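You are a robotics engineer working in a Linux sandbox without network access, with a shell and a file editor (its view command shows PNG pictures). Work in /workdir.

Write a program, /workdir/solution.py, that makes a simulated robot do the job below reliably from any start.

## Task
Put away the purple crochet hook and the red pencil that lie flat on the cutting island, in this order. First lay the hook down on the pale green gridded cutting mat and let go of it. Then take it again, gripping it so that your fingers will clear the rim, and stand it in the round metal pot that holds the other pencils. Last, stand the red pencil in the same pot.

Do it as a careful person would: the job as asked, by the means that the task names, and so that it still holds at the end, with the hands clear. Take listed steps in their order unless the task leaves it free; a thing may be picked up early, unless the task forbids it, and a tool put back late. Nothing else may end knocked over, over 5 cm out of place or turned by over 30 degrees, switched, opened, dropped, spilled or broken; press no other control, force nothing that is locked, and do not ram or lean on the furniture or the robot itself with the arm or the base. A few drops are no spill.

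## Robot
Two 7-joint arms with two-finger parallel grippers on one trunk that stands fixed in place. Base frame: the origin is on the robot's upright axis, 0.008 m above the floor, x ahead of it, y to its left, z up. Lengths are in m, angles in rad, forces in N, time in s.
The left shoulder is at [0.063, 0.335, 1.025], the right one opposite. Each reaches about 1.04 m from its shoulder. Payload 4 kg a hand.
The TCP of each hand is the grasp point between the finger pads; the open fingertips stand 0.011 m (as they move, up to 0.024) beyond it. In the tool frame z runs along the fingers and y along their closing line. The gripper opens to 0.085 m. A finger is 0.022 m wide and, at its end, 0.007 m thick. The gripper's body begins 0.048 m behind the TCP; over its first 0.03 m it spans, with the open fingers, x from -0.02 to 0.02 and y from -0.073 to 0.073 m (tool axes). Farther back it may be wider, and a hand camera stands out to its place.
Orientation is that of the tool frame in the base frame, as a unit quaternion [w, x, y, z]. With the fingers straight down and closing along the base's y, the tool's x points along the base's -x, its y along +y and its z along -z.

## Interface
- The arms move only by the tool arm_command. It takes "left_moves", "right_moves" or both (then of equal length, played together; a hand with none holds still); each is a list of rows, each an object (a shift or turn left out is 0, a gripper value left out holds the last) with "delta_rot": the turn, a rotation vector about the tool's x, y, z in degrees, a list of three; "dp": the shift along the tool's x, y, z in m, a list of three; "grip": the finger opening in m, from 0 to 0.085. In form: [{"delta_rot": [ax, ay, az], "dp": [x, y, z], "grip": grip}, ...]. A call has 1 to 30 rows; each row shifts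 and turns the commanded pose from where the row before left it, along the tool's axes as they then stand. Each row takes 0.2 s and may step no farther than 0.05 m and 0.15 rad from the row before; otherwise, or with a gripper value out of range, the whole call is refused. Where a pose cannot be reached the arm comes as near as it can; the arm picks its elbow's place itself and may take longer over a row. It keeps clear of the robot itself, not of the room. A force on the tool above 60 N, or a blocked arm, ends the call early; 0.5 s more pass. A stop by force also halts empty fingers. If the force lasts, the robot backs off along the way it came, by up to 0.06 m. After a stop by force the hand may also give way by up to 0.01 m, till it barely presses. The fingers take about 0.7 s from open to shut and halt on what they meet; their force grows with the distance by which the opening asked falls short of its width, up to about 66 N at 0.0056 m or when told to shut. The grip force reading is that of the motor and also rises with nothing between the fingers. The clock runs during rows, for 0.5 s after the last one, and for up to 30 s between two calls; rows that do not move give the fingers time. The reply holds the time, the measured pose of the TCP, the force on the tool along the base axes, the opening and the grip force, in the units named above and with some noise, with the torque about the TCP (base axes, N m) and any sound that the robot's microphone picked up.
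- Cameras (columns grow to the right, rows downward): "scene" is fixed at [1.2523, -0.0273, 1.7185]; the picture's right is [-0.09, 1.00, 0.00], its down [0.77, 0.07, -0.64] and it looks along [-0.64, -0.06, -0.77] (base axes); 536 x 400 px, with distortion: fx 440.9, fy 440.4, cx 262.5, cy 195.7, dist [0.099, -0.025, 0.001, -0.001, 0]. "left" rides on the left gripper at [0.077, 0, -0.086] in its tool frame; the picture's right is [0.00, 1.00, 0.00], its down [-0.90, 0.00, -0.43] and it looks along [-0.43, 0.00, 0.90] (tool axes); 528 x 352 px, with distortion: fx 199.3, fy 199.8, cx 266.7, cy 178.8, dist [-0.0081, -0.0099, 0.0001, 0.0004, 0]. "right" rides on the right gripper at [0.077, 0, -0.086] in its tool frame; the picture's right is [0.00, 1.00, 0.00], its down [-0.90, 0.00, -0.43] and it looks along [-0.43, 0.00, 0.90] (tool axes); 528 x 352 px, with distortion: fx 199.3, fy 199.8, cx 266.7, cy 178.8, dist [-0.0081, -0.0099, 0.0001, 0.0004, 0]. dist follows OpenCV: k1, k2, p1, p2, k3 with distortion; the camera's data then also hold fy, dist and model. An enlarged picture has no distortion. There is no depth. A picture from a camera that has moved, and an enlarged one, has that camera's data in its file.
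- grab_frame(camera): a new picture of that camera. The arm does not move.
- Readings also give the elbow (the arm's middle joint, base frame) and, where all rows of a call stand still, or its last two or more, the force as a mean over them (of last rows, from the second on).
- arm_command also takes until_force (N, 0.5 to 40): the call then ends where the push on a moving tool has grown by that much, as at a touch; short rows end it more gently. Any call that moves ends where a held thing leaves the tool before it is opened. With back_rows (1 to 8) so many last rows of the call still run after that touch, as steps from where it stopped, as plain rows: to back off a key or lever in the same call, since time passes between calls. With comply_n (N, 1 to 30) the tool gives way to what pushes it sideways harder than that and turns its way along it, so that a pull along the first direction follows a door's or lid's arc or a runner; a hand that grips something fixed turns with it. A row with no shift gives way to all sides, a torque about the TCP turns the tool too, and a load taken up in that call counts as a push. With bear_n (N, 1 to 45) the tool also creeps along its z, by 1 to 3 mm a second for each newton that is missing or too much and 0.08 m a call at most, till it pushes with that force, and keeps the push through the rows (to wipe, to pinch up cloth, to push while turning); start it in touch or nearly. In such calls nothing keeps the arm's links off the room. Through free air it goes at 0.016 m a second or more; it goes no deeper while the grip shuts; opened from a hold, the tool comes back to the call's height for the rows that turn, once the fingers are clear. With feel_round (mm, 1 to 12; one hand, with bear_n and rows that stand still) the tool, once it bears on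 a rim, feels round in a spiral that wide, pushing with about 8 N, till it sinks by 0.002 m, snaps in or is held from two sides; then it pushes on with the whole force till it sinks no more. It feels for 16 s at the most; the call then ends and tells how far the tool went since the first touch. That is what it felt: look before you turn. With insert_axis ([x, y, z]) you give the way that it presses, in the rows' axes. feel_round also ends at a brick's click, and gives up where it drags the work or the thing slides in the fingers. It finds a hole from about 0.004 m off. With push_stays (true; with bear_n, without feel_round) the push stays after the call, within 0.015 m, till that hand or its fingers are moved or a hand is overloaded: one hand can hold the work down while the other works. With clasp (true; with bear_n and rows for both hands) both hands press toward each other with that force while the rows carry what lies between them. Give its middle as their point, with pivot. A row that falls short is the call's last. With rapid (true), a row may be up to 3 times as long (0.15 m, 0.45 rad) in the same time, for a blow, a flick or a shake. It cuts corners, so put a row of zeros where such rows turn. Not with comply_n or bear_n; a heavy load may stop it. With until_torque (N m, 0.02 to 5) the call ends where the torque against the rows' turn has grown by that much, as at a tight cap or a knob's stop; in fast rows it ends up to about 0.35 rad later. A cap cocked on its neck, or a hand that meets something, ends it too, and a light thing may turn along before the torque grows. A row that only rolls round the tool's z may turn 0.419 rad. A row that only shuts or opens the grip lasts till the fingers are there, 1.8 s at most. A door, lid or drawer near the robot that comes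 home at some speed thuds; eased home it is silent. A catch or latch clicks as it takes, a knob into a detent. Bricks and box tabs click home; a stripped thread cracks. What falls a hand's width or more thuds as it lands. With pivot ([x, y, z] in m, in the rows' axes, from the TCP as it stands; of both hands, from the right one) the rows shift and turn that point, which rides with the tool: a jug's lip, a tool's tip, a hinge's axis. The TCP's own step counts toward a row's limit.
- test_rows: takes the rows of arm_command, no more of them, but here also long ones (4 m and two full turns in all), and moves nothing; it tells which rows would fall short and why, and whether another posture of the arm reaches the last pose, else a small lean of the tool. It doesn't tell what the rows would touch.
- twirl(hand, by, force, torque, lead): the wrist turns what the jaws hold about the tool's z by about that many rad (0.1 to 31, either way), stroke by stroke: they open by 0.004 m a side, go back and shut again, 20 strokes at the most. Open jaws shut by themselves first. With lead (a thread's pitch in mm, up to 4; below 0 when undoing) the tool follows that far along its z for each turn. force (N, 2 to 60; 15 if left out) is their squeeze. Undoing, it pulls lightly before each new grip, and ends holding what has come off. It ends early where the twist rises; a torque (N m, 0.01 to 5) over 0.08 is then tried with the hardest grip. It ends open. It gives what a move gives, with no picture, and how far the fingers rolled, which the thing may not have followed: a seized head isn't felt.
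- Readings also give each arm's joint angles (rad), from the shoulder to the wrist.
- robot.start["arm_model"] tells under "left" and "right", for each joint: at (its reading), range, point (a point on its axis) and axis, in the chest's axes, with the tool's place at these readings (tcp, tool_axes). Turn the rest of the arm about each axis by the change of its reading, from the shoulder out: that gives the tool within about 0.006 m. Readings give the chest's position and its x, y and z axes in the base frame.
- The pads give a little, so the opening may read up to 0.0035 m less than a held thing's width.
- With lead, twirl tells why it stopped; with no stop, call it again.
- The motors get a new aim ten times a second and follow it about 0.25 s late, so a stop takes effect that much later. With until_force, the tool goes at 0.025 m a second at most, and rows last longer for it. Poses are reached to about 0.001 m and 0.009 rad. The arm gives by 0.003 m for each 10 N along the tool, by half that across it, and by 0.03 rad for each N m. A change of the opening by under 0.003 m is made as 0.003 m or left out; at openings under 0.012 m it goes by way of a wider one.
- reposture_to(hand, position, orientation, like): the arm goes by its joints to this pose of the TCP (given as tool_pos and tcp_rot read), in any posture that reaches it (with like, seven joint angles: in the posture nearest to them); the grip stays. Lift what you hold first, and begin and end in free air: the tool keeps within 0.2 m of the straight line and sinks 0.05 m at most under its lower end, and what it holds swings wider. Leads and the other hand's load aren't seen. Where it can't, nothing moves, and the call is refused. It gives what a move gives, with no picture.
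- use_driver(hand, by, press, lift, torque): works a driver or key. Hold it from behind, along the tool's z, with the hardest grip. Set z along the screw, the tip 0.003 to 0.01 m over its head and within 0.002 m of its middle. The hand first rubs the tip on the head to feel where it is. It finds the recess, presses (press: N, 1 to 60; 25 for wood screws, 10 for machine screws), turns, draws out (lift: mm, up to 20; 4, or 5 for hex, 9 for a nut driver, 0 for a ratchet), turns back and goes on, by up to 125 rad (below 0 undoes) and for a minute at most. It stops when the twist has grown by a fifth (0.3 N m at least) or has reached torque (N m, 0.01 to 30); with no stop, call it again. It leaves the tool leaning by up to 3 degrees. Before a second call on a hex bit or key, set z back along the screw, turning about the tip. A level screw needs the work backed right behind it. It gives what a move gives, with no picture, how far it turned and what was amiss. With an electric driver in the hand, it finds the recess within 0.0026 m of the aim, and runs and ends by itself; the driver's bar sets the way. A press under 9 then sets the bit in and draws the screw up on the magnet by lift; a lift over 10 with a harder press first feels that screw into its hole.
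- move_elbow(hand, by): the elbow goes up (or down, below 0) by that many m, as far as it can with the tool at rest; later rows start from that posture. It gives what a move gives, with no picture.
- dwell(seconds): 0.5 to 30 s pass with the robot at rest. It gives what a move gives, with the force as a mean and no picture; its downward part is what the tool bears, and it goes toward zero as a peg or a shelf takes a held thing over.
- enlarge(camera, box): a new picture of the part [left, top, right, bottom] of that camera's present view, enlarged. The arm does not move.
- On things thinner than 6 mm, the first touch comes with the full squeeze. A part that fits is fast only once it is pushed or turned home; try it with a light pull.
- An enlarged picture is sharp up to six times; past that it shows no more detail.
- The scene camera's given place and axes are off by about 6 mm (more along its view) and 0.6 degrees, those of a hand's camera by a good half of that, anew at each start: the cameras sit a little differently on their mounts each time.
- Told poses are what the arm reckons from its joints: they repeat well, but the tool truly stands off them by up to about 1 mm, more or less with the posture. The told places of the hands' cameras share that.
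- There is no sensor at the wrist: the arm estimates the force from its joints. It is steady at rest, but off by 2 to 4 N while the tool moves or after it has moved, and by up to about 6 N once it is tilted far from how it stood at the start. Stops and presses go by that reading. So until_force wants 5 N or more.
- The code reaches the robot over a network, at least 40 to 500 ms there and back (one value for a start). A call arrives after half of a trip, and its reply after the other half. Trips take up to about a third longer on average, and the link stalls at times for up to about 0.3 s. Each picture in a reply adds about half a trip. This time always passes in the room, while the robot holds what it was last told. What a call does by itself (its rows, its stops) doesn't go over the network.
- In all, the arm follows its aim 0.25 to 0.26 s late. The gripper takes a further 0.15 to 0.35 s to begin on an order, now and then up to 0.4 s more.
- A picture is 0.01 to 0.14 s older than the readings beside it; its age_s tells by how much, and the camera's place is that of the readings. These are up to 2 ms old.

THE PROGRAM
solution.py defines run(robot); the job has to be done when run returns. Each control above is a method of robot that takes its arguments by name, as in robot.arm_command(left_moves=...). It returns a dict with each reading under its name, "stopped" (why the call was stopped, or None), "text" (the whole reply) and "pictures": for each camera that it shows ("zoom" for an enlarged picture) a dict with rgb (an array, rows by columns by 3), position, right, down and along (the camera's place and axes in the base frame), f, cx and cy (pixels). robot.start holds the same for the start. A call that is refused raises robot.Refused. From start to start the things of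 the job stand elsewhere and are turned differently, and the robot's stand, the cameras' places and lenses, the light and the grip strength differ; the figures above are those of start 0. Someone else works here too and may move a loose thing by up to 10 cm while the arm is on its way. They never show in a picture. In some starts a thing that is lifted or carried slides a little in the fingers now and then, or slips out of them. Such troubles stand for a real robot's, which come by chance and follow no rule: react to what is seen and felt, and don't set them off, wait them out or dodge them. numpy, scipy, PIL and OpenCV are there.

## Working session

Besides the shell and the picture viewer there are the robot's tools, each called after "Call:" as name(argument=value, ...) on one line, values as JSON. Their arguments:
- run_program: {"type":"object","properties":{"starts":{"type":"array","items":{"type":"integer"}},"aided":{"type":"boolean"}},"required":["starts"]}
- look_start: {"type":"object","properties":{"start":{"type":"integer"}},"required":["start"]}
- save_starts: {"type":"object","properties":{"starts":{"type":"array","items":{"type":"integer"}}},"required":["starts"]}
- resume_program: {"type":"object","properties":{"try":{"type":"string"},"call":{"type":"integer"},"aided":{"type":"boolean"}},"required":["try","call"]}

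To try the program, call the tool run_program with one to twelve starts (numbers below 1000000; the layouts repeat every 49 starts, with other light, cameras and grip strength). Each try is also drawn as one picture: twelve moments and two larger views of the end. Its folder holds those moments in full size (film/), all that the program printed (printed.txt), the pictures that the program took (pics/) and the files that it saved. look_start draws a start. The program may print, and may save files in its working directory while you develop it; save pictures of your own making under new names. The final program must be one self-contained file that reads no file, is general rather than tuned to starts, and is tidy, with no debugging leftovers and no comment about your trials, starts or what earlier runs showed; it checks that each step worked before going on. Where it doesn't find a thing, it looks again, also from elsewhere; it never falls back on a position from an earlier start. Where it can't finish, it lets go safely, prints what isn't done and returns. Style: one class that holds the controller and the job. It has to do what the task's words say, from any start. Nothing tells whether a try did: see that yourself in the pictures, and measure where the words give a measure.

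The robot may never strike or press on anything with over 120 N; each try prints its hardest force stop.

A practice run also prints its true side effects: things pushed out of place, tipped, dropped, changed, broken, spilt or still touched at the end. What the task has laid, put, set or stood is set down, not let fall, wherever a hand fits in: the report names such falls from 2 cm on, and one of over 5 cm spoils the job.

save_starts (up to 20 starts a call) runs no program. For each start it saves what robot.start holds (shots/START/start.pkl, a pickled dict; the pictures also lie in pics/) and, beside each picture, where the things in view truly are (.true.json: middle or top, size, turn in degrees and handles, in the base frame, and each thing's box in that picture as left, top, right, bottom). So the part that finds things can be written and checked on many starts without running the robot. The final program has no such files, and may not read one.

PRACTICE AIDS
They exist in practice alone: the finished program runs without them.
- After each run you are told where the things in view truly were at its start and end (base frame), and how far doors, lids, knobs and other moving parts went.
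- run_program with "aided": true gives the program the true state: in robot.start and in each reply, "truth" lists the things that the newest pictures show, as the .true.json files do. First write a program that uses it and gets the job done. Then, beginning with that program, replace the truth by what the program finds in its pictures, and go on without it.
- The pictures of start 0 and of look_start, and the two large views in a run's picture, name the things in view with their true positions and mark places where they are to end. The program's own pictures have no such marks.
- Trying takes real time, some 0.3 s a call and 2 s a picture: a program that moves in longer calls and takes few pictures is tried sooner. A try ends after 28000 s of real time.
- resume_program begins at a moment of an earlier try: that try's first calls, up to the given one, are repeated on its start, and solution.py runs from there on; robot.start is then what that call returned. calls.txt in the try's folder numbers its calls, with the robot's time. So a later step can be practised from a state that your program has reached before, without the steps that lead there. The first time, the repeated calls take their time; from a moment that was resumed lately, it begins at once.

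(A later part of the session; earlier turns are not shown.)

View /workdir/view/a.png

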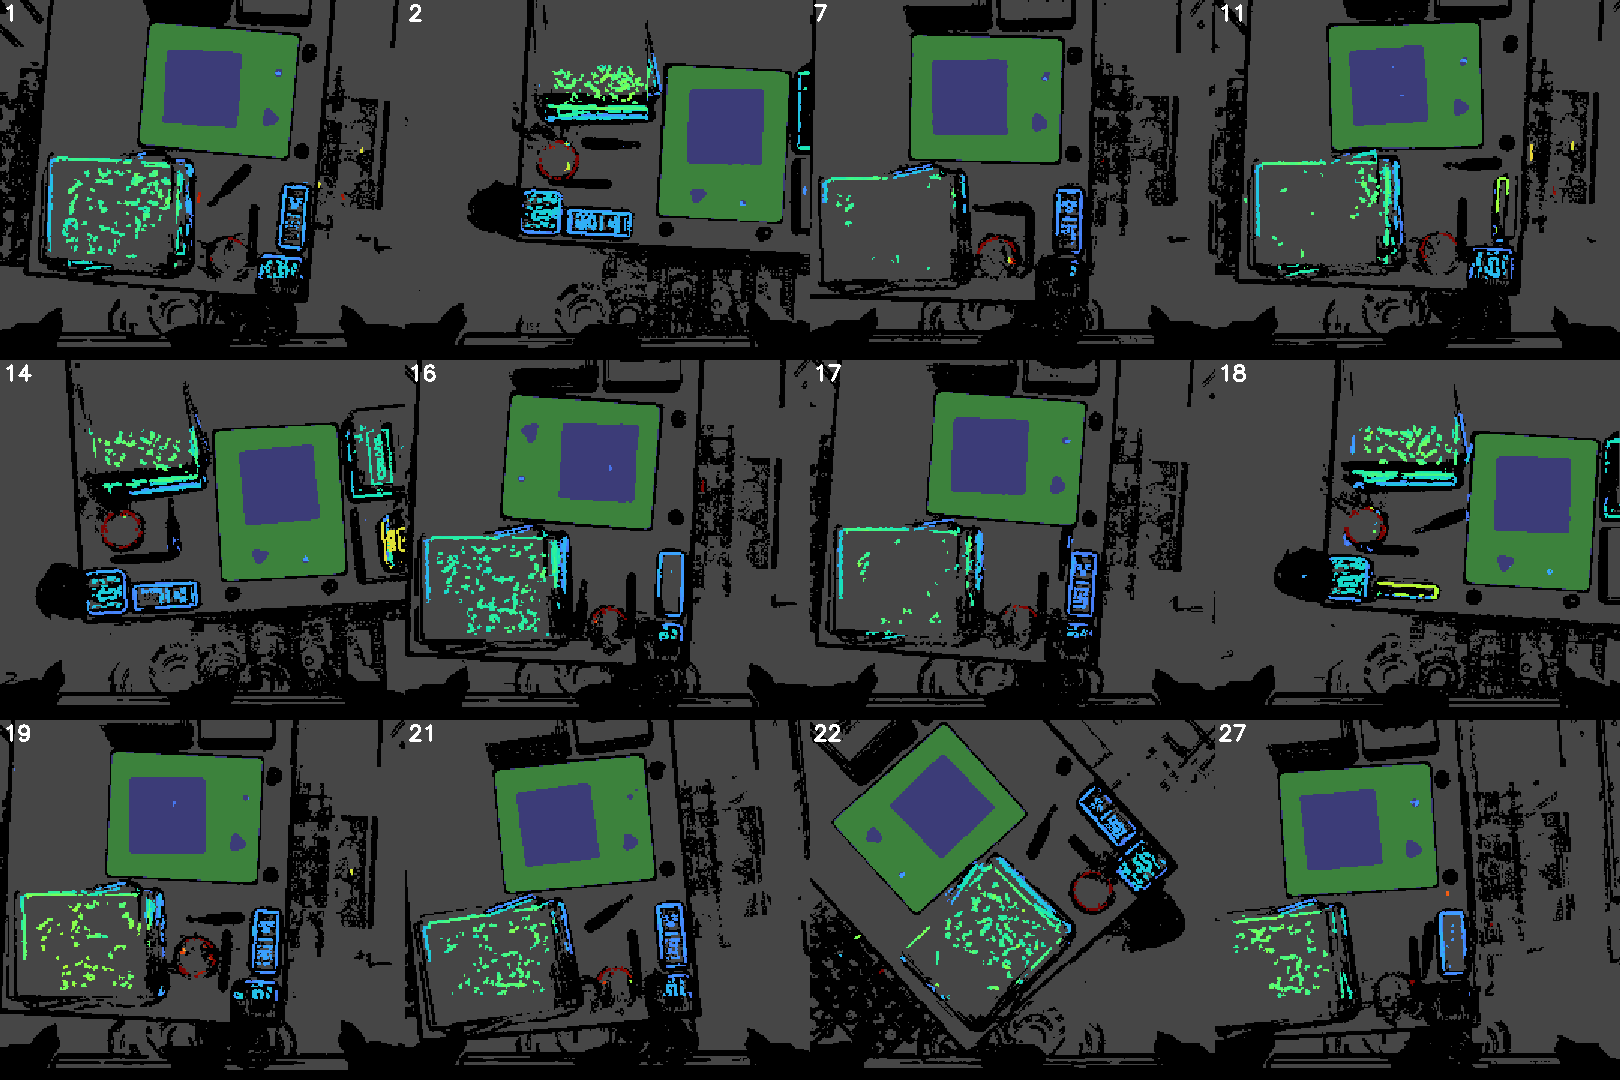

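```bash
cd /workdir && ls -la . src dev runs | head -120 && cat src/a_head.py
```

```text
.:
total 44
drwxr-xr-x  9 agent agent 4096 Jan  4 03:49 .
drwxr-xr-x 22 root  root  4096 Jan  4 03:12 ..
drwxr-xr-x  2 agent agent 4096 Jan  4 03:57 dev
drwxr-xr-x  2 agent agent 4096 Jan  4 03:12 pics
drwxr-xr-x 17 agent agent 4096 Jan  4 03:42 runs
drwxr-xr-x 32 agent agent 4096 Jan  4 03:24 shots
-rw-r--r--  1 agent agent 4303 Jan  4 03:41 solution.py
drwxr-xr-x  2 agent agent 4096 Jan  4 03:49 src
drwxr-xr-x  3 agent agent 4096 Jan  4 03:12 start0
drwxr-xr-x  2 agent agent 4096 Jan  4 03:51 view

dev:
total 68344
drwxr-xr-x 2 agent agent    4096 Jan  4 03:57 .
drwxr-xr-x 9 agent agent    4096 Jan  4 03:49 ..
-rw-r--r-- 1 agent agent    1973 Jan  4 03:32 base.py
-rw-r--r-- 1 agent agent 3894161 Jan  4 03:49 cloud1.pkl
-rw-r--r-- 1 agent agent 5106977 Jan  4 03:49 cloud11.pkl
-rw-r--r-- 1 agent agent 7286345 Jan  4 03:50 cloud14.pkl
-rw-r--r-- 1 agent agent 4917881 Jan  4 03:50 cloud16.pkl
-rw-r--r-- 1 agent agent 3103937 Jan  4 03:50 cloud17.pkl
-rw-r--r-- 1 agent agent 5735897 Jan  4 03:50 cloud18.pkl
-rw-r--r-- 1 agent agent 5040593 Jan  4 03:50 cloud19.pkl
-rw-r--r-- 1 agent agent 7962593 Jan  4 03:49 cloud2.pkl
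-rw-r--r-- 1 agent agent 4667417 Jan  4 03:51 cloud21.pkl
-rw-r--r-- 1 agent agent 3662249 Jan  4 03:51 cloud22.pkl
-rw-r--r-- 1 agent agent 5296889 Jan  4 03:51 cloud27.pkl
-rw-r--r-- 1 agent agent 3360161 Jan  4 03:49 cloud7.pkl
-rw-r--r-- 1 agent agent     749 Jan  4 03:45 data.py
-rw-r--r-- 1 agent agent  819278 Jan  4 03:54 h1.pkl
-rw-r--r-- 1 agent agent  819278 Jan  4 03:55 h11.pkl
-rw-r--r-- 1 agent agent  819278 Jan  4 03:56 h14.pkl
-rw-r--r-- 1 agent agent  819278 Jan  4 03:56 h16.pkl
-rw-r--r-- 1 agent agent  819278 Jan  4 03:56 h17.pkl
-rw-r--r-- 1 agent agent  819278 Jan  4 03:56 h18.pkl
-rw-r--r-- 1 agent agent  819278 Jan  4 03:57 h19.pkl
-rw-r--r-- 1 agent agent  819278 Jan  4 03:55 h2.pkl
-rw-r--r-- 1 agent agent  819278 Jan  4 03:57 h21.pkl
-rw-r--r-- 1 agent agent  819278 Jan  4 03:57 h22.pkl
-rw-r--r-- 1 agent agent  819278 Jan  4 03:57 h27.pkl
-rw-r--r-- 1 agent agent  819278 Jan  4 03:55 h7.pkl
-rw-r--r-- 1 agent agent    1071 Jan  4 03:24 mont.py
-rw-r--r-- 1 agent agent     133 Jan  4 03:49 off.py
-rw-r--r-- 1 agent agent     598 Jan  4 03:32 pics.py
-rw-r--r-- 1 agent agent    1207 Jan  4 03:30 t1.py
-rw-r--r-- 1 agent agent    2612 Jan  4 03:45 t2.py
-rw-r--r-- 1 agent agent    1504 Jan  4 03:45 t3.py
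-rw-r--r-- 1 agent agent    1501 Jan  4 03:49 t4.py
-rw-r--r-- 1 agent agent    1964 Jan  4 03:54 t5.py

runs:
total 68
drwxr-xr-x 17 agent agent 4096 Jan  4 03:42 .
drwxr-xr-x  9 agent agent 4096 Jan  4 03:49 ..
drwxr-xr-x  4 agent agent 4096 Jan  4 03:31 003_start0
drwxr-xr-x  4 agent agent 4096 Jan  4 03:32 004_start0
drwxr-xr-x  4 agent agent 4096 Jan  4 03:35 005_start0
drwxr-xr-x  4 agent agent 4096 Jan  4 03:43 006_start1
drwxr-xr-x  4 agent agent 4096 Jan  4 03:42 006_start11
drwxr-xr-x  4 agent agent 4096 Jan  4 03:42 006_start14
drwxr-xr-x  4 agent agent 4096 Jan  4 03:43 006_start16
drwxr-xr-x  4 agent agent 4096 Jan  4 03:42 006_start17
drwxr-xr-x  4 agent agent 4096 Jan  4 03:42 006_start18
drwxr-xr-x  4 agent agent 4096 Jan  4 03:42 006_start19
drwxr-xr-x  4 agent agent 4096 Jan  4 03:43 006_start2
drwxr-xr-x  4 agent agent 4096 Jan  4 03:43 006_start21
drwxr-xr-x  4 agent agent 4096 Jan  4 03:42 006_start22
drwxr-xr-x  4 agent agent 4096 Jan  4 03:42 006_start27
drwxr-xr-x  4 agent agent 4096 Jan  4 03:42 006_start7

src:
total 36
drwxr-xr-x 2 agent agent  4096 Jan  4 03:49 .
drwxr-xr-x 9 agent agent  4096 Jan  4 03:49 ..
-rw-r--r-- 1 agent agent  5142 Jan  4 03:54 a_head.py
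-rw-r--r-- 1 agent agent 18866 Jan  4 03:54 c_see.py
"""Put away a crochet hook and a red pencil.

The hand cameras survey the island. The hook is laid on the bare cutting mat,
taken again by the end of its handle with the hand leaning far over, swung
upright and set down in the pencil pot; the pencil follows the same way. A rod
that lies so that its end can't be taken is first laid down another way round.
"""
from collections import namedtuple
from itertools import product

import cv2
import numpy as np
from scipy import ndimage
from scipy.spatial import cKDTree
from scipy.spatial.transform import Rotation

# A rod's length, the length of its coloured body from the butt on, its width and its height.
Rod = namedtuple("Rod", "length body width height")
# A grasp: the hand, its distance from the butt, the turn of the camera's side from the
# rod's way (0 or pi), and the lean of the hand along and across the rod.
Grasp = namedtuple("Grasp", "hand reach turn pitch roll")
# A picture in log colour, the pixels that the own gripper doesn't hide, and the camera matrix.
View = namedtuple("View", "image valid matrix")

RODS = {"hook": Rod(0.146, 0.090, 0.012, 0.011), "pencil": Rod(0.160, 0.145, 0.009, 0.008)}
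POT_RADIUS, POT_HEIGHT, POT_FLOOR, PENCIL_TOPS = 0.052, 0.120, 0.004, 0.195
MAT_THICKNESS = 0.003

HANDS = {"left": 1, "right": -1}
UP = np.array([0.0, 0.0, 1.0])
CAMERA = np.array([0.077, 0.0, -0.086])
UPPER_ARM, FOREARM, WRIST = 0.421, 0.314, 0.309
FINGERTIP, HALF_FINGER, WIDE_OPEN = 0.024, 0.011, 0.085
EYE_HEIGHT = 1.34

# The map of the work area in front of the robot.
MAP_CORNER, MAP_SHAPE, CELL = np.array([0.2, -0.7]), (260, 350), 0.004


class Trouble(Exception):
    """A step did not work out."""


def way(heading):
    """The level unit vectors of headings."""
    return np.stack([np.cos(heading), np.sin(heading), np.zeros_like(heading, float)], -1)


def bearing(vector):
    return np.arctan2(vector[..., 1], vector[..., 0])


def wrap(angle):
    return (angle + np.pi) % (2 * np.pi) - np.pi


def norm(vector):
    return np.linalg.norm(vector, axis=-1)


def dot(a, b):
    return np.sum(a * b, -1)


def excess(value, start, scale):
    """A cost that sets in where value passes start and is 1 one scale farther on."""
    return np.maximum((value - start) / scale, 0) ** 2


def middle(values):
    """The median along the first axis of the values that are known."""
    return np.ma.median(np.ma.masked_invalid(values), axis=0).filled(np.nan)


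def tool_axes(heading, pitch, roll=0.0):
    """Tool axes, as columns. The camera's side faces heading, the fingers swing that way by
    pitch from straight down, and the hand leans to its left by roll."""
    heading, pitch, roll = np.broadcast_arrays(heading, pitch, roll)
    ahead = way(heading)
    top = np.cos(roll)[..., None] * UP + np.sin(roll)[..., None] * way(heading + np.pi / 2)
    sin, cos = np.sin(pitch)[..., None], np.cos(pitch)[..., None]
    x, z = cos * ahead + sin * top, sin * ahead - cos * top
    return np.stack([x, np.cross(z, x), z], -1)


def tool_angles(axes):
    """Heading, pitch and roll of tool axes."""
    heading = bearing(axes[:, 1]) + np.pi / 2
    pitch = np.arctan2(axes[:, 2] @ way(heading), axes[:, 0] @ way(heading))
    return np.array([heading, pitch, np.arcsin(axes[2, 1])])


def project(matrix, points):
    seen = points @ matrix[:, :3].T + matrix[:, 3]
    return seen[..., :2] / np.maximum(seen[..., 2:], 1e-6)


def sample(image, pixels):
    """The values of an image at a two-dimensional array of pixels; zero outside it."""
    pixels = np.clip(pixels, -9, 9999).astype(np.float32)
    return cv2.remap(image, pixels[..., 0], pixels[..., 1], cv2.INTER_LINEAR)


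def disc(radius):
    return cv2.getStructuringElement(cv2.MORPH_ELLIPSE, (2 * radius + 1, 2 * radius + 1))


def hand_spheres(opening):
    """Spheres (x, y, z, radius) in the tool frame that fill out the gripper and the wrist."""
    back = np.sqrt(0.0572 ** 2 - (opening / 2 - 0.005) ** 2) - 0.0572
    pad, spheres = opening / 2, []
    joint, knuckle = np.array([pad + 0.026, back - 0.028]), np.array([0.054 + 0.1 * opening, 1.5 * back - 0.064])
    for side, face in product((-1, 1), (-1, 1)):
        spheres += [(face * 0.007, side * (pad + 0.0035), back + 0.020, 0.0045),
                    (face * 0.005, side * (pad + 0.007), back + 0.010, 0.0075),
                    (face * 0.005, side * (pad + 0.007), back - 0.003, 0.0075),
                    (face * 0.006, side * joint[0], joint[1], 0.008)]
        spheres += [(face * 0.012, side * ((pad + 0.009) * (1 - t) + 0.013 * t),
                     (back - 0.019) * (1 - t) - 0.077 * t, 0.008) for t in (0, 0.3, 0.6)]
    for side in (-1, 1):
        spheres += [(0, side * y, z, 0.013) for y, z in ((joint + knuckle) / 2, knuckle, (0.04, -0.08))]
        spheres += [(0, side * 0.014, -0.088, 0.028), (0.06, side * 0.024, -0.16, 0.026)]
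    spheres += [(0, 0, -0.11, 0.039), (0, 0, -0.135, 0.04), (-0.038, 0, -0.112, 0.019),
                (0.084, 0, -0.10, 0.024), (0.055, 0, -0.112, 0.014), (0, 0, -WRIST, 0.058)]
    spheres += [(0, 0, z, 0.046) for z in (-0.165, -0.2, -0.235, -0.27)]
    return np.array(spheres)
```

```bash
cd /workdir && cat src/c_see.py
```

```text
    # ------------------------------------------------------------------ pictures

    def snap(self, camera, box):
        """An enlarged picture, with the pose and the opening of the hand that took it."""
        picture = self.robot.enlarge(camera=camera, box=[int(v) for v in box])["pictures"]["zoom"]
        return picture, ((*self.pose(camera), self.opening(camera)) if camera in HANDS else None)

    def view(self, camera, picture, stance):
        """The View of a picture, with the camera's place corrected and the gripper masked out."""
        image = np.log(picture["rgb"].astype(np.float32) + 8)
        eye = np.array(picture["position"], float)
        if stance:
            eye += stance[1] @ self.mount[camera]
        lens = np.array([[picture["f"], 0, picture["cx"]], [0, picture["f"], picture["cy"]], [0, 0, 1]])
        turn = lens @ np.array([picture["right"], picture["down"], picture["along"]])
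        matrix = np.c_[turn, -turn @ eye]
        valid = np.ones(image.shape[:2], np.float32)
        if stance:
            tcp, axes, opening = stance
            spheres = hand_spheres(opening)
            spheres = spheres[spheres[:, 2] > -0.09]
            centres = tcp + spheres[:, :3] @ axes.T
            rays = (centres - eye) / norm(centres - eye)[:, None]
            across = np.cross(rays, axes[:, 1])
            across /= norm(across)[:, None]
            arc = np.linspace(0, 2 * np.pi, 16, endpoint=False)[:, None, None]
            ring = (np.cos(arc) * across + np.sin(arc) * np.cross(rays, across)) * (spheres[:, 3:] + 0.0025)
            for outline in project(matrix, centres + ring).transpose(1, 0, 2):
                cv2.fillPoly(valid, [np.clip(outline, -9999, 9999).astype(np.int32)], 0)
        return View(image, valid, matrix)

    def look_at(self, camera, points):
        """A View of just as much of the camera's field as shows the points."""
        lens = self.robot.start["pictures"][camera]
        eye, turn = np.array(lens["position"]), np.array([lens["right"], lens["down"], lens["along"]])
        if camera in HANDS:
            tcp, axes = self.pose(camera)
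            eye, turn = tcp + axes @ CAMERA, turn @ self.pose(camera, self.robot.start)[1] @ axes.T
        pixels = project(np.c_[turn, -turn @ eye], points) * lens["f"] + [lens["cx"], lens["cy"]]
        size = np.array(lens["rgb"].shape[1::-1])
        low = np.clip(pixels.min(0), 0, size - 60)
        high = np.clip(pixels.max(0), low + 60, size)
        return self.view(camera, *self.snap(camera, [*low, *high]))

    @staticmethod
    def block(centre, half, bottom, top):
        """The corners of an upright square block."""
        return np.array([[centre[0] + x, centre[1] + y, z]
                         for x, y, z in product((-half, half), (-half, half), (bottom, top))])

    @staticmethod
    def level_grid(corner, shape, step, height):
        rows, columns = np.indices(shape)
        return np.dstack([corner[0] + rows * step, corner[1] + columns * step, np.full(shape, height)])

    @staticmethod
    def read(view, points):
        """The log colours that a view shows at a grid of points, and which of them it shows."""
        pixels = project(view.matrix, points)
        return sample(view.image, pixels), sample(view.valid, pixels) > 0.99

    @staticmethod
    def tint(image):
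        """Red over green and blue over green."""
        return image[..., ::2] - image[..., 1:2]

    def calibrate(self, hand, shots):
        """Find how a camera sits on its mount from the edges of the open finger pads."""
        tcp, axes, opening = shots[0][1]
        matrix = self.view(hand, *shots[0]).matrix
        inner, outer, tip = opening / 2, opening / 2 + 0.0066, 0.011
        edges = np.array([[(0.011, inner, tip), (0.011, outer, tip)], [(0.011, inner, tip), (-0.011, inner, tip)],
                          [(-0.011, inner, tip), (-0.011, inner, -0.02)], [(0.011, inner, tip), (0.011, inner, -0.02)],
                          [(0.011, outer, tip), (0.011, outer, -0.02)]])
        edges = np.concatenate([edges, edges * [1, -1, 1]])
        steps = np.linspace(0.15, 0.85, 8)[:, None]
        points = (edges[:, :1] * (1 - steps) + edges[:, 1:] * steps).reshape(-1, 3)
        run = np.diff(project(matrix, tcp + edges @ axes.T), axis=1)[:, 0]
        normals = np.repeat(run[:, ::-1] * [1, -1] / norm(run)[:, None], len(steps), 0)
        greys = [np.log(picture["rgb"].mean(2).astype(np.float32) + 8) for picture, _ in shots]
        shift = np.zeros(3)
        for span, blur in ((0.008, 1.5), (0.0012, 0.8)):
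            tried = shift + np.array(list(product(np.linspace(-span, span, 21), repeat=3)))
            pixels = project(matrix, tcp + (points - tried[:, None]) @ axes.T)
            score = 0
            for grey in greys:
                slope = np.dstack(np.gradient(cv2.GaussianBlur(grey, (0, 0), blur))[::-1])
                score = score + np.sqrt(np.abs(dot(sample(slope, pixels), normals))).mean(1)
            shift = tried[np.argmax(score)]
        self.mount[hand] = self.mount[hand] + shift

    # ------------------------------------------------------------------ finding things

    @staticmethod
    def stereo(views, heights, shrink):
        """Points on the edges that the views agree on, found by sweeping a level plane."""
        def small(image):
            return cv2.resize(image, None, fx=1 / shrink, fy=1 / shrink, interpolation=cv2.INTER_AREA)

        def plane(matrix, height):
            return np.c_[matrix[:, :2], matrix[:, 2] * height + matrix[:, 3]]

        def mismatch(difference):
            return cv2.blur(cv2.transform(np.abs(difference), np.ones((1, 3))), (7, 7))

        scale = np.array([[1, 0, (1 - shrink) / 2], [0, 1, (1 - shrink) / 2], [0, 0, shrink]]) / shrink
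        views = [View(small(v.image), small(v.valid), scale @ v.matrix) for v in views]
        smooth = [cv2.GaussianBlur(v.image, (0, 0), 0.9) for v in views]
        details = [image - cv2.GaussianBlur(image, (0, 0), 3.5) for image in smooth]
        size, cloud = views[0].valid.shape[::-1], []
        for index, view in enumerate(views):
            costs = np.empty((len(heights), *view.valid.shape), np.float32)
            for level, height in enumerate(heights):
                first, second = np.full((2, *view.valid.shape), 9, np.float32)
                for other in set(range(len(views))) - {index}:
                    warp = plane(views[other].matrix, height) @ np.linalg.inv(plane(view.matrix, height))
                    seen, valid = (cv2.warpPerspective(a, warp, size, flags=cv2.INTER_LINEAR | cv2.WARP_INVERSE_MAP)
                                   for a in (details[other], views[other].valid))
                    cost = mismatch(seen - details[index]) + 9 * (1 - valid)
                    first, second = np.minimum(first, cost), np.minimum(second, np.maximum(first, cost))
                costs[level] = (first + second) / 2
            best = np.clip(costs.argmin(0), 1, len(heights) - 2)
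            below, least, above = (np.take_along_axis(costs, best[None] + k, 0)[0] for k in (-1, 0, 1))
            costs[np.abs(heights[:, None, None] - heights[best]) < 0.007 + 0.006 * shrink] = 9
            sure = (least < 0.6 * mismatch(details[index])) & (least < 0.7 * costs.min(0))
            sure &= (least <= np.minimum(below, above)) & (cv2.erode(view.valid, disc(3)) > 0.99)
            sure = cv2.morphologyEx(sure.astype(np.uint8), cv2.MORPH_OPEN, np.ones((3, 3))) > 0
            edge = np.hypot(*np.gradient(smooth[index], axis=(0, 1))).sum(2)
            sure &= edge > 0.75 * cv2.dilate(edge, disc(6))
            part = (below - above) / np.maximum(2 * (np.maximum(below, above) - least), 1e-6)
            level = (heights[best] + np.clip(part, -0.5, 0.5) * (heights[1] - heights[0]))[sure]
            rows, columns = np.nonzero(sure)
            back = np.linalg.inv(view.matrix[:, :3])
            eye, rays = -back @ view.matrix[:, 3], np.c_[columns, rows, np.ones(len(rows))] @ back.T
            cloud.append(eye + rays * ((level - eye[2]) / rays[:, 2])[:, None])
        return cloud

    @staticmethod
    def agreed(clouds, within):
        """The points of several clouds that another cloud has too."""
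        kept = []
        for index, cloud in enumerate(clouds):
            others = cKDTree(np.vstack(clouds[:index] + clouds[index + 1:]))
            kept.append(cloud[others.query(cloud, distance_upper_bound=within)[0] < within])
        return np.vstack(kept)

    @staticmethod
    def cells(points):
        """The map cells of points."""
        index = np.rint((points[..., :2] - MAP_CORNER) / CELL).astype(int)
        return np.clip(index[..., 0], 0, MAP_SHAPE[0] - 1), np.clip(index[..., 1], 0, MAP_SHAPE[1] - 1)

    def map_heights(self, views):
        """Set the height of the top and the relief of what lies on it, from each hand's views."""
        levels, self.relief, flat = [], np.zeros(MAP_SHAPE), np.zeros(MAP_SHAPE, bool)
        heights = np.arange(EYE_HEIGHT - 0.47, EYE_HEIGHT - 0.2, 0.004)
        for series in views.values():
            cloud = self.agreed(self.stereo(series, heights, 1) + self.stereo(series, heights[::2], 2), 0.005)
            cloud = cloud[np.unique(np.rint(cloud / 0.012), axis=0, return_index=True)[1]], cloud
            counts = [np.sum(np.abs(cloud[0][:, 2] - height) < 0.005) for height in heights]
            level = np.median(cloud[0][np.abs(cloud[0][:, 2] - heights[np.argmax(counts)]) < 0.007, 2])
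            above = cloud[1][:, 2] - level + MAT_THICKNESS
            np.maximum.at(self.relief, self.cells(cloud[1]), np.where(above > 0.016, above, 0))
            flat[self.cells(cloud[1][np.abs(above - MAT_THICKNESS) < 0.008])] = True
            levels.append(level - MAT_THICKNESS)
        self.top = np.mean(levels)
        return flat

    def map_surfaces(self, views, flat):
        """Set which map cells are the mat, which of them are bare, and which are free of edges."""
        grid = self.level_grid(MAP_CORNER, MAP_SHAPE, CELL, self.top + MAT_THICKNESS)
        layers, slopes = [], []
        for series in views.values():
            stack = []
            for view in series:
                image, valid = self.read(view._replace(image=cv2.GaussianBlur(view.image, (0, 0), 1.2)), grid)
                stack.append(np.where(valid[..., None], image, np.nan))
                slopes.append(np.hypot(*np.gradient(stack[-1], axis=(0, 1))).max(2))
            if layers:
                stack = stack - middle((middle(stack) - middle(layers)).reshape(-1, 3))
            layers += list(stack)
        mosaic = middle(layers)
        self.plain = middle(slopes) < 0.07
        tint, light = self.tint(mosaic), mosaic[..., 1]
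        bright = light > np.nanpercentile(light[flat], 90) - 0.4
        labels, count = ndimage.label(ndimage.binary_opening(bright, disc(3)))
        inner = ndimage.binary_erosion(labels > 0, disc(3))
        marks = ndimage.sum(flat & inner, labels, np.arange(1, count + 1))
        if not count or marks.max() < 30:
            raise Trouble("the cutting mat was not found")
        self.mat = ndimage.binary_fill_holes(labels == 1 + np.argmax(marks))
        depth = ndimage.distance_transform_edt(self.mat) * CELL
        colour = middle(mosaic[(depth > 0.01) & (depth < 0.04)])
        off = tint - self.tint(colour)
        bluer = np.clip(np.nanpercentile(off[depth > 0.01, 1], 90) / 2, 0.04, 0.1)
        bare = self.mat & (np.abs(off[..., 0]) < 0.1) & (off[..., 1] < bluer) & (light > colour[1] - 0.3)
        self.bare = ndimage.median_filter(bare, 3) & (self.relief == 0)

    def rim_scores(self, views, corner, shape, step):
        """For each place of a grid, how much of a ring like the pot's rim the views show round it."""
        reach = int(POT_RADIUS / step) + 4
        rows, columns = np.mgrid[-reach:reach + 1, -reach:reach + 1] * step
        ring = np.exp(-((np.hypot(rows, columns) - POT_RADIUS + 0.001) / 0.002) ** 2)
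        ring /= ring.sum()
        twice = 2 * np.arctan2(columns, rows)
        grid = self.level_grid(corner, shape, step, self.top + POT_HEIGHT)
        total, weight = 0, 0.3
        for view in views:
            image, valid = self.read(view, grid)
            valid = ndimage.binary_erosion(valid, iterations=3).astype(float)
            dx, dy = np.gradient(cv2.GaussianBlur(image.mean(2), (0, 0), 0.8) / step)
            strength = valid / (dx ** 2 + dy ** 2 + 30 ** 2)
            total = total + (cv2.filter2D((dx ** 2 - dy ** 2) * strength, -1, ring * np.cos(twice))
                             + cv2.filter2D(2 * dx * dy * strength, -1, ring * np.sin(twice)))
            weight = weight + cv2.filter2D(valid, -1, ring)
        return total / weight

    def find_pot(self, views, near=None):
        """The middle of the pot's foot, or None."""
        if near is None:
            corner, shape, step = MAP_CORNER, tuple(2 * n for n in MAP_SHAPE), CELL / 2
        else:
            corner, shape, step = near[:2] - 0.18, (360, 360), 0.001
        scores = self.rim_scores(views, corner, shape, step)
        best = np.unravel_index(np.argmax(scores), shape)
        self.debug = scores[best], np.max(np.where(np.hypot(*(np.indices(shape) - np.array(best)[:, None, None])) * step > 0.012, scores, 0))
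        return np.r_[corner + np.array(best) * step, self.top] if scores[best] > 0.25 else None

    @staticmethod
    def likeness(name, tint):
        """About 1 for the colour of the rod and 0 for a dull one, given the tint over the ground's."""
        red, blue = tint[..., 0], tint[..., 1]
        if name == "hook":
            return np.minimum(red / 0.37, blue / 0.52) - 2 * np.maximum(red - blue - 0.1, 0)
        return red + np.minimum(blue + 0.15, 0) - 2 * np.maximum(blue - 0.3, 0)

    def fit_rod(self, name, view, centre, heading, height):
        """Fit a rod to what a view shows near a line. Returns the middle of its coloured body, the
        heading, the share of the body that shows, and a vote for the tip lying ahead; or None."""
        rod, step = RODS[name], 0.0005
        along, across = np.arange(-0.17, 0.17, step), np.arange(-0.018, 0.0181, step)
        inside = np.abs(across) < 0.33 * rod.width
        flanks = [np.abs(across - side * (rod.width / 2 + 0.005)) < 0.002 for side in (-1, 1)]
        centre, span = np.r_[centre[:2], height + rod.height / 2], round(rod.body / step)
        for _ in range(3):
            ahead, left = way(heading), way(heading + np.pi / 2)
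            image, valid = self.read(view, centre + along[:, None, None] * ahead + across[:, None] * left)
            near = valid & (np.abs(along) < rod.body * 0.7)[:, None] & (np.abs(across) > rod.width * 0.7)
            if near.sum() < 200:
                return None
            image = cv2.GaussianBlur(image, (0, 0), 1.2)
            like = self.likeness(name, self.tint(image) - np.median(self.tint(image)[near], 0)) * valid
            known = valid[:, inside].all(1)
            ground = np.minimum(*(like[:, flank].mean(1) for flank in flanks))
            profile = ndimage.gaussian_filter1d(like[:, inside].mean(1) - np.maximum(ground, 0), 2)
            full = np.percentile(profile[np.abs(along) < rod.body / 2], 85)
            if full < 0.35:
                return None
            gain = known * np.clip(profile / full - 0.55, -0.3, 0.3)
            slide = np.argmax(ndimage.uniform_filter1d(gain, span) - 0.02 * np.abs(along))
            body = np.abs(along - along[slide]) < rod.body / 2
            hits = body & (gain > 0)
            if hits.sum() < 40:
                return None
            weight = np.maximum(like[hits] - 0.4 * full, 1e-6) * (np.abs(across) < rod.width)
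            slope, offset = np.polyfit(along[hits] - along[slide], weight @ across / weight.sum(1), 1)
            centre, heading = centre + along[slide] * ahead + offset * left, heading + np.arctan(slope)
        beyond = np.abs(along - along[slide]) - rod.body / 2
        if np.mean(gain[(beyond > 0.008) & (beyond < 0.03)] > 0) > 0.3:
            return None
        if (weight > 0.15 * full).sum(1).mean() * step > rod.width * 1.5:
            return None
        soft = cv2.blur(image, (3, 5))
        ridge = np.minimum(norm(soft[:, 8:-8] - soft[:, :-16]), norm(soft[:, 8:-8] - soft[:, 16:]))
        ridge = ridge[:, np.abs(across[8:-8]) < 0.003]
        tips = [(beyond > 0.004) & (beyond < 0.7 * (rod.length - rod.body)) & (side * (along - along[slide]) > 0)
                & valid[:, np.abs(across) < 0.007].all(1) for side in (-1, 1)]
        marks = [np.median(ridge[tip], 0).max() if tip.sum() > 5 else 0.12 for tip in tips]
        return centre, heading, hits.sum() / span, marks[1] - marks[0]

    def find_rod(self, name, views, near=None):
        """Where the rod lies, as the place of its butt and its heading; or None."""
        rod, fits = RODS[name], []
        corner, shape = (MAP_CORNER, (693, 933)) if near is None else (near[:2] - 0.21, (280, 280))
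        grid = self.level_grid(corner, shape, 0.0015, self.top + rod.height / 2)
        for view in views:
            image, valid = self.read(view, grid)
            if not valid.any():
                continue
            tint = self.tint(cv2.GaussianBlur(image, (0, 0), 1))
            mask = valid & (self.likeness(name, tint - np.median(tint[valid], 0)) > 0.45)
            labels = ndimage.label(mask)[0]
            for label, box in enumerate(ndimage.find_objects(labels), 1):
                points = grid[box][labels[box] == label]
                if not 50 < len(points) < 1500:
                    continue
                spread, axes = np.linalg.eigh(np.cov(points[:, :2].T))
                if spread[1] > 0.008 ** 2 and spread[0] < 0.006 ** 2:
                    centre = points.mean(0)
                    fits.append(self.fit_rod(name, view, centre, bearing(axes[:, 1]), self.ground(centre)))
        fits = [fit for fit in fits if fit and fit[2] > 0.6]
        if not fits:
            return None
        centres, headings, shares, votes = map(np.array, zip(*fits))
        weights = shares ** 12
        alike = (norm(centres[:, None] - centres) < 0.015) & (np.abs(np.sin(headings[:, None] - headings)) < 0.15)
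        best = np.argmax(alike @ weights)
        weights, turned = weights * alike[best], np.sign(np.cos(headings - headings[best]))
        ahead = (weights * turned) @ way(headings) * np.sign((weights * turned) @ votes + 1e-9)
        heading = bearing(ahead)
        self.debug = alike[best].sum(), len(fits), shares[alike[best]].max(), (weights * turned) @ votes / weights.sum()
        return weights @ centres / weights.sum() - way(heading) * rod.body / 2, heading

    def ground(self, point):
        """The height of the surface at a place."""
        return self.top + MAT_THICKNESS * self.mat[self.cells(point)]
```

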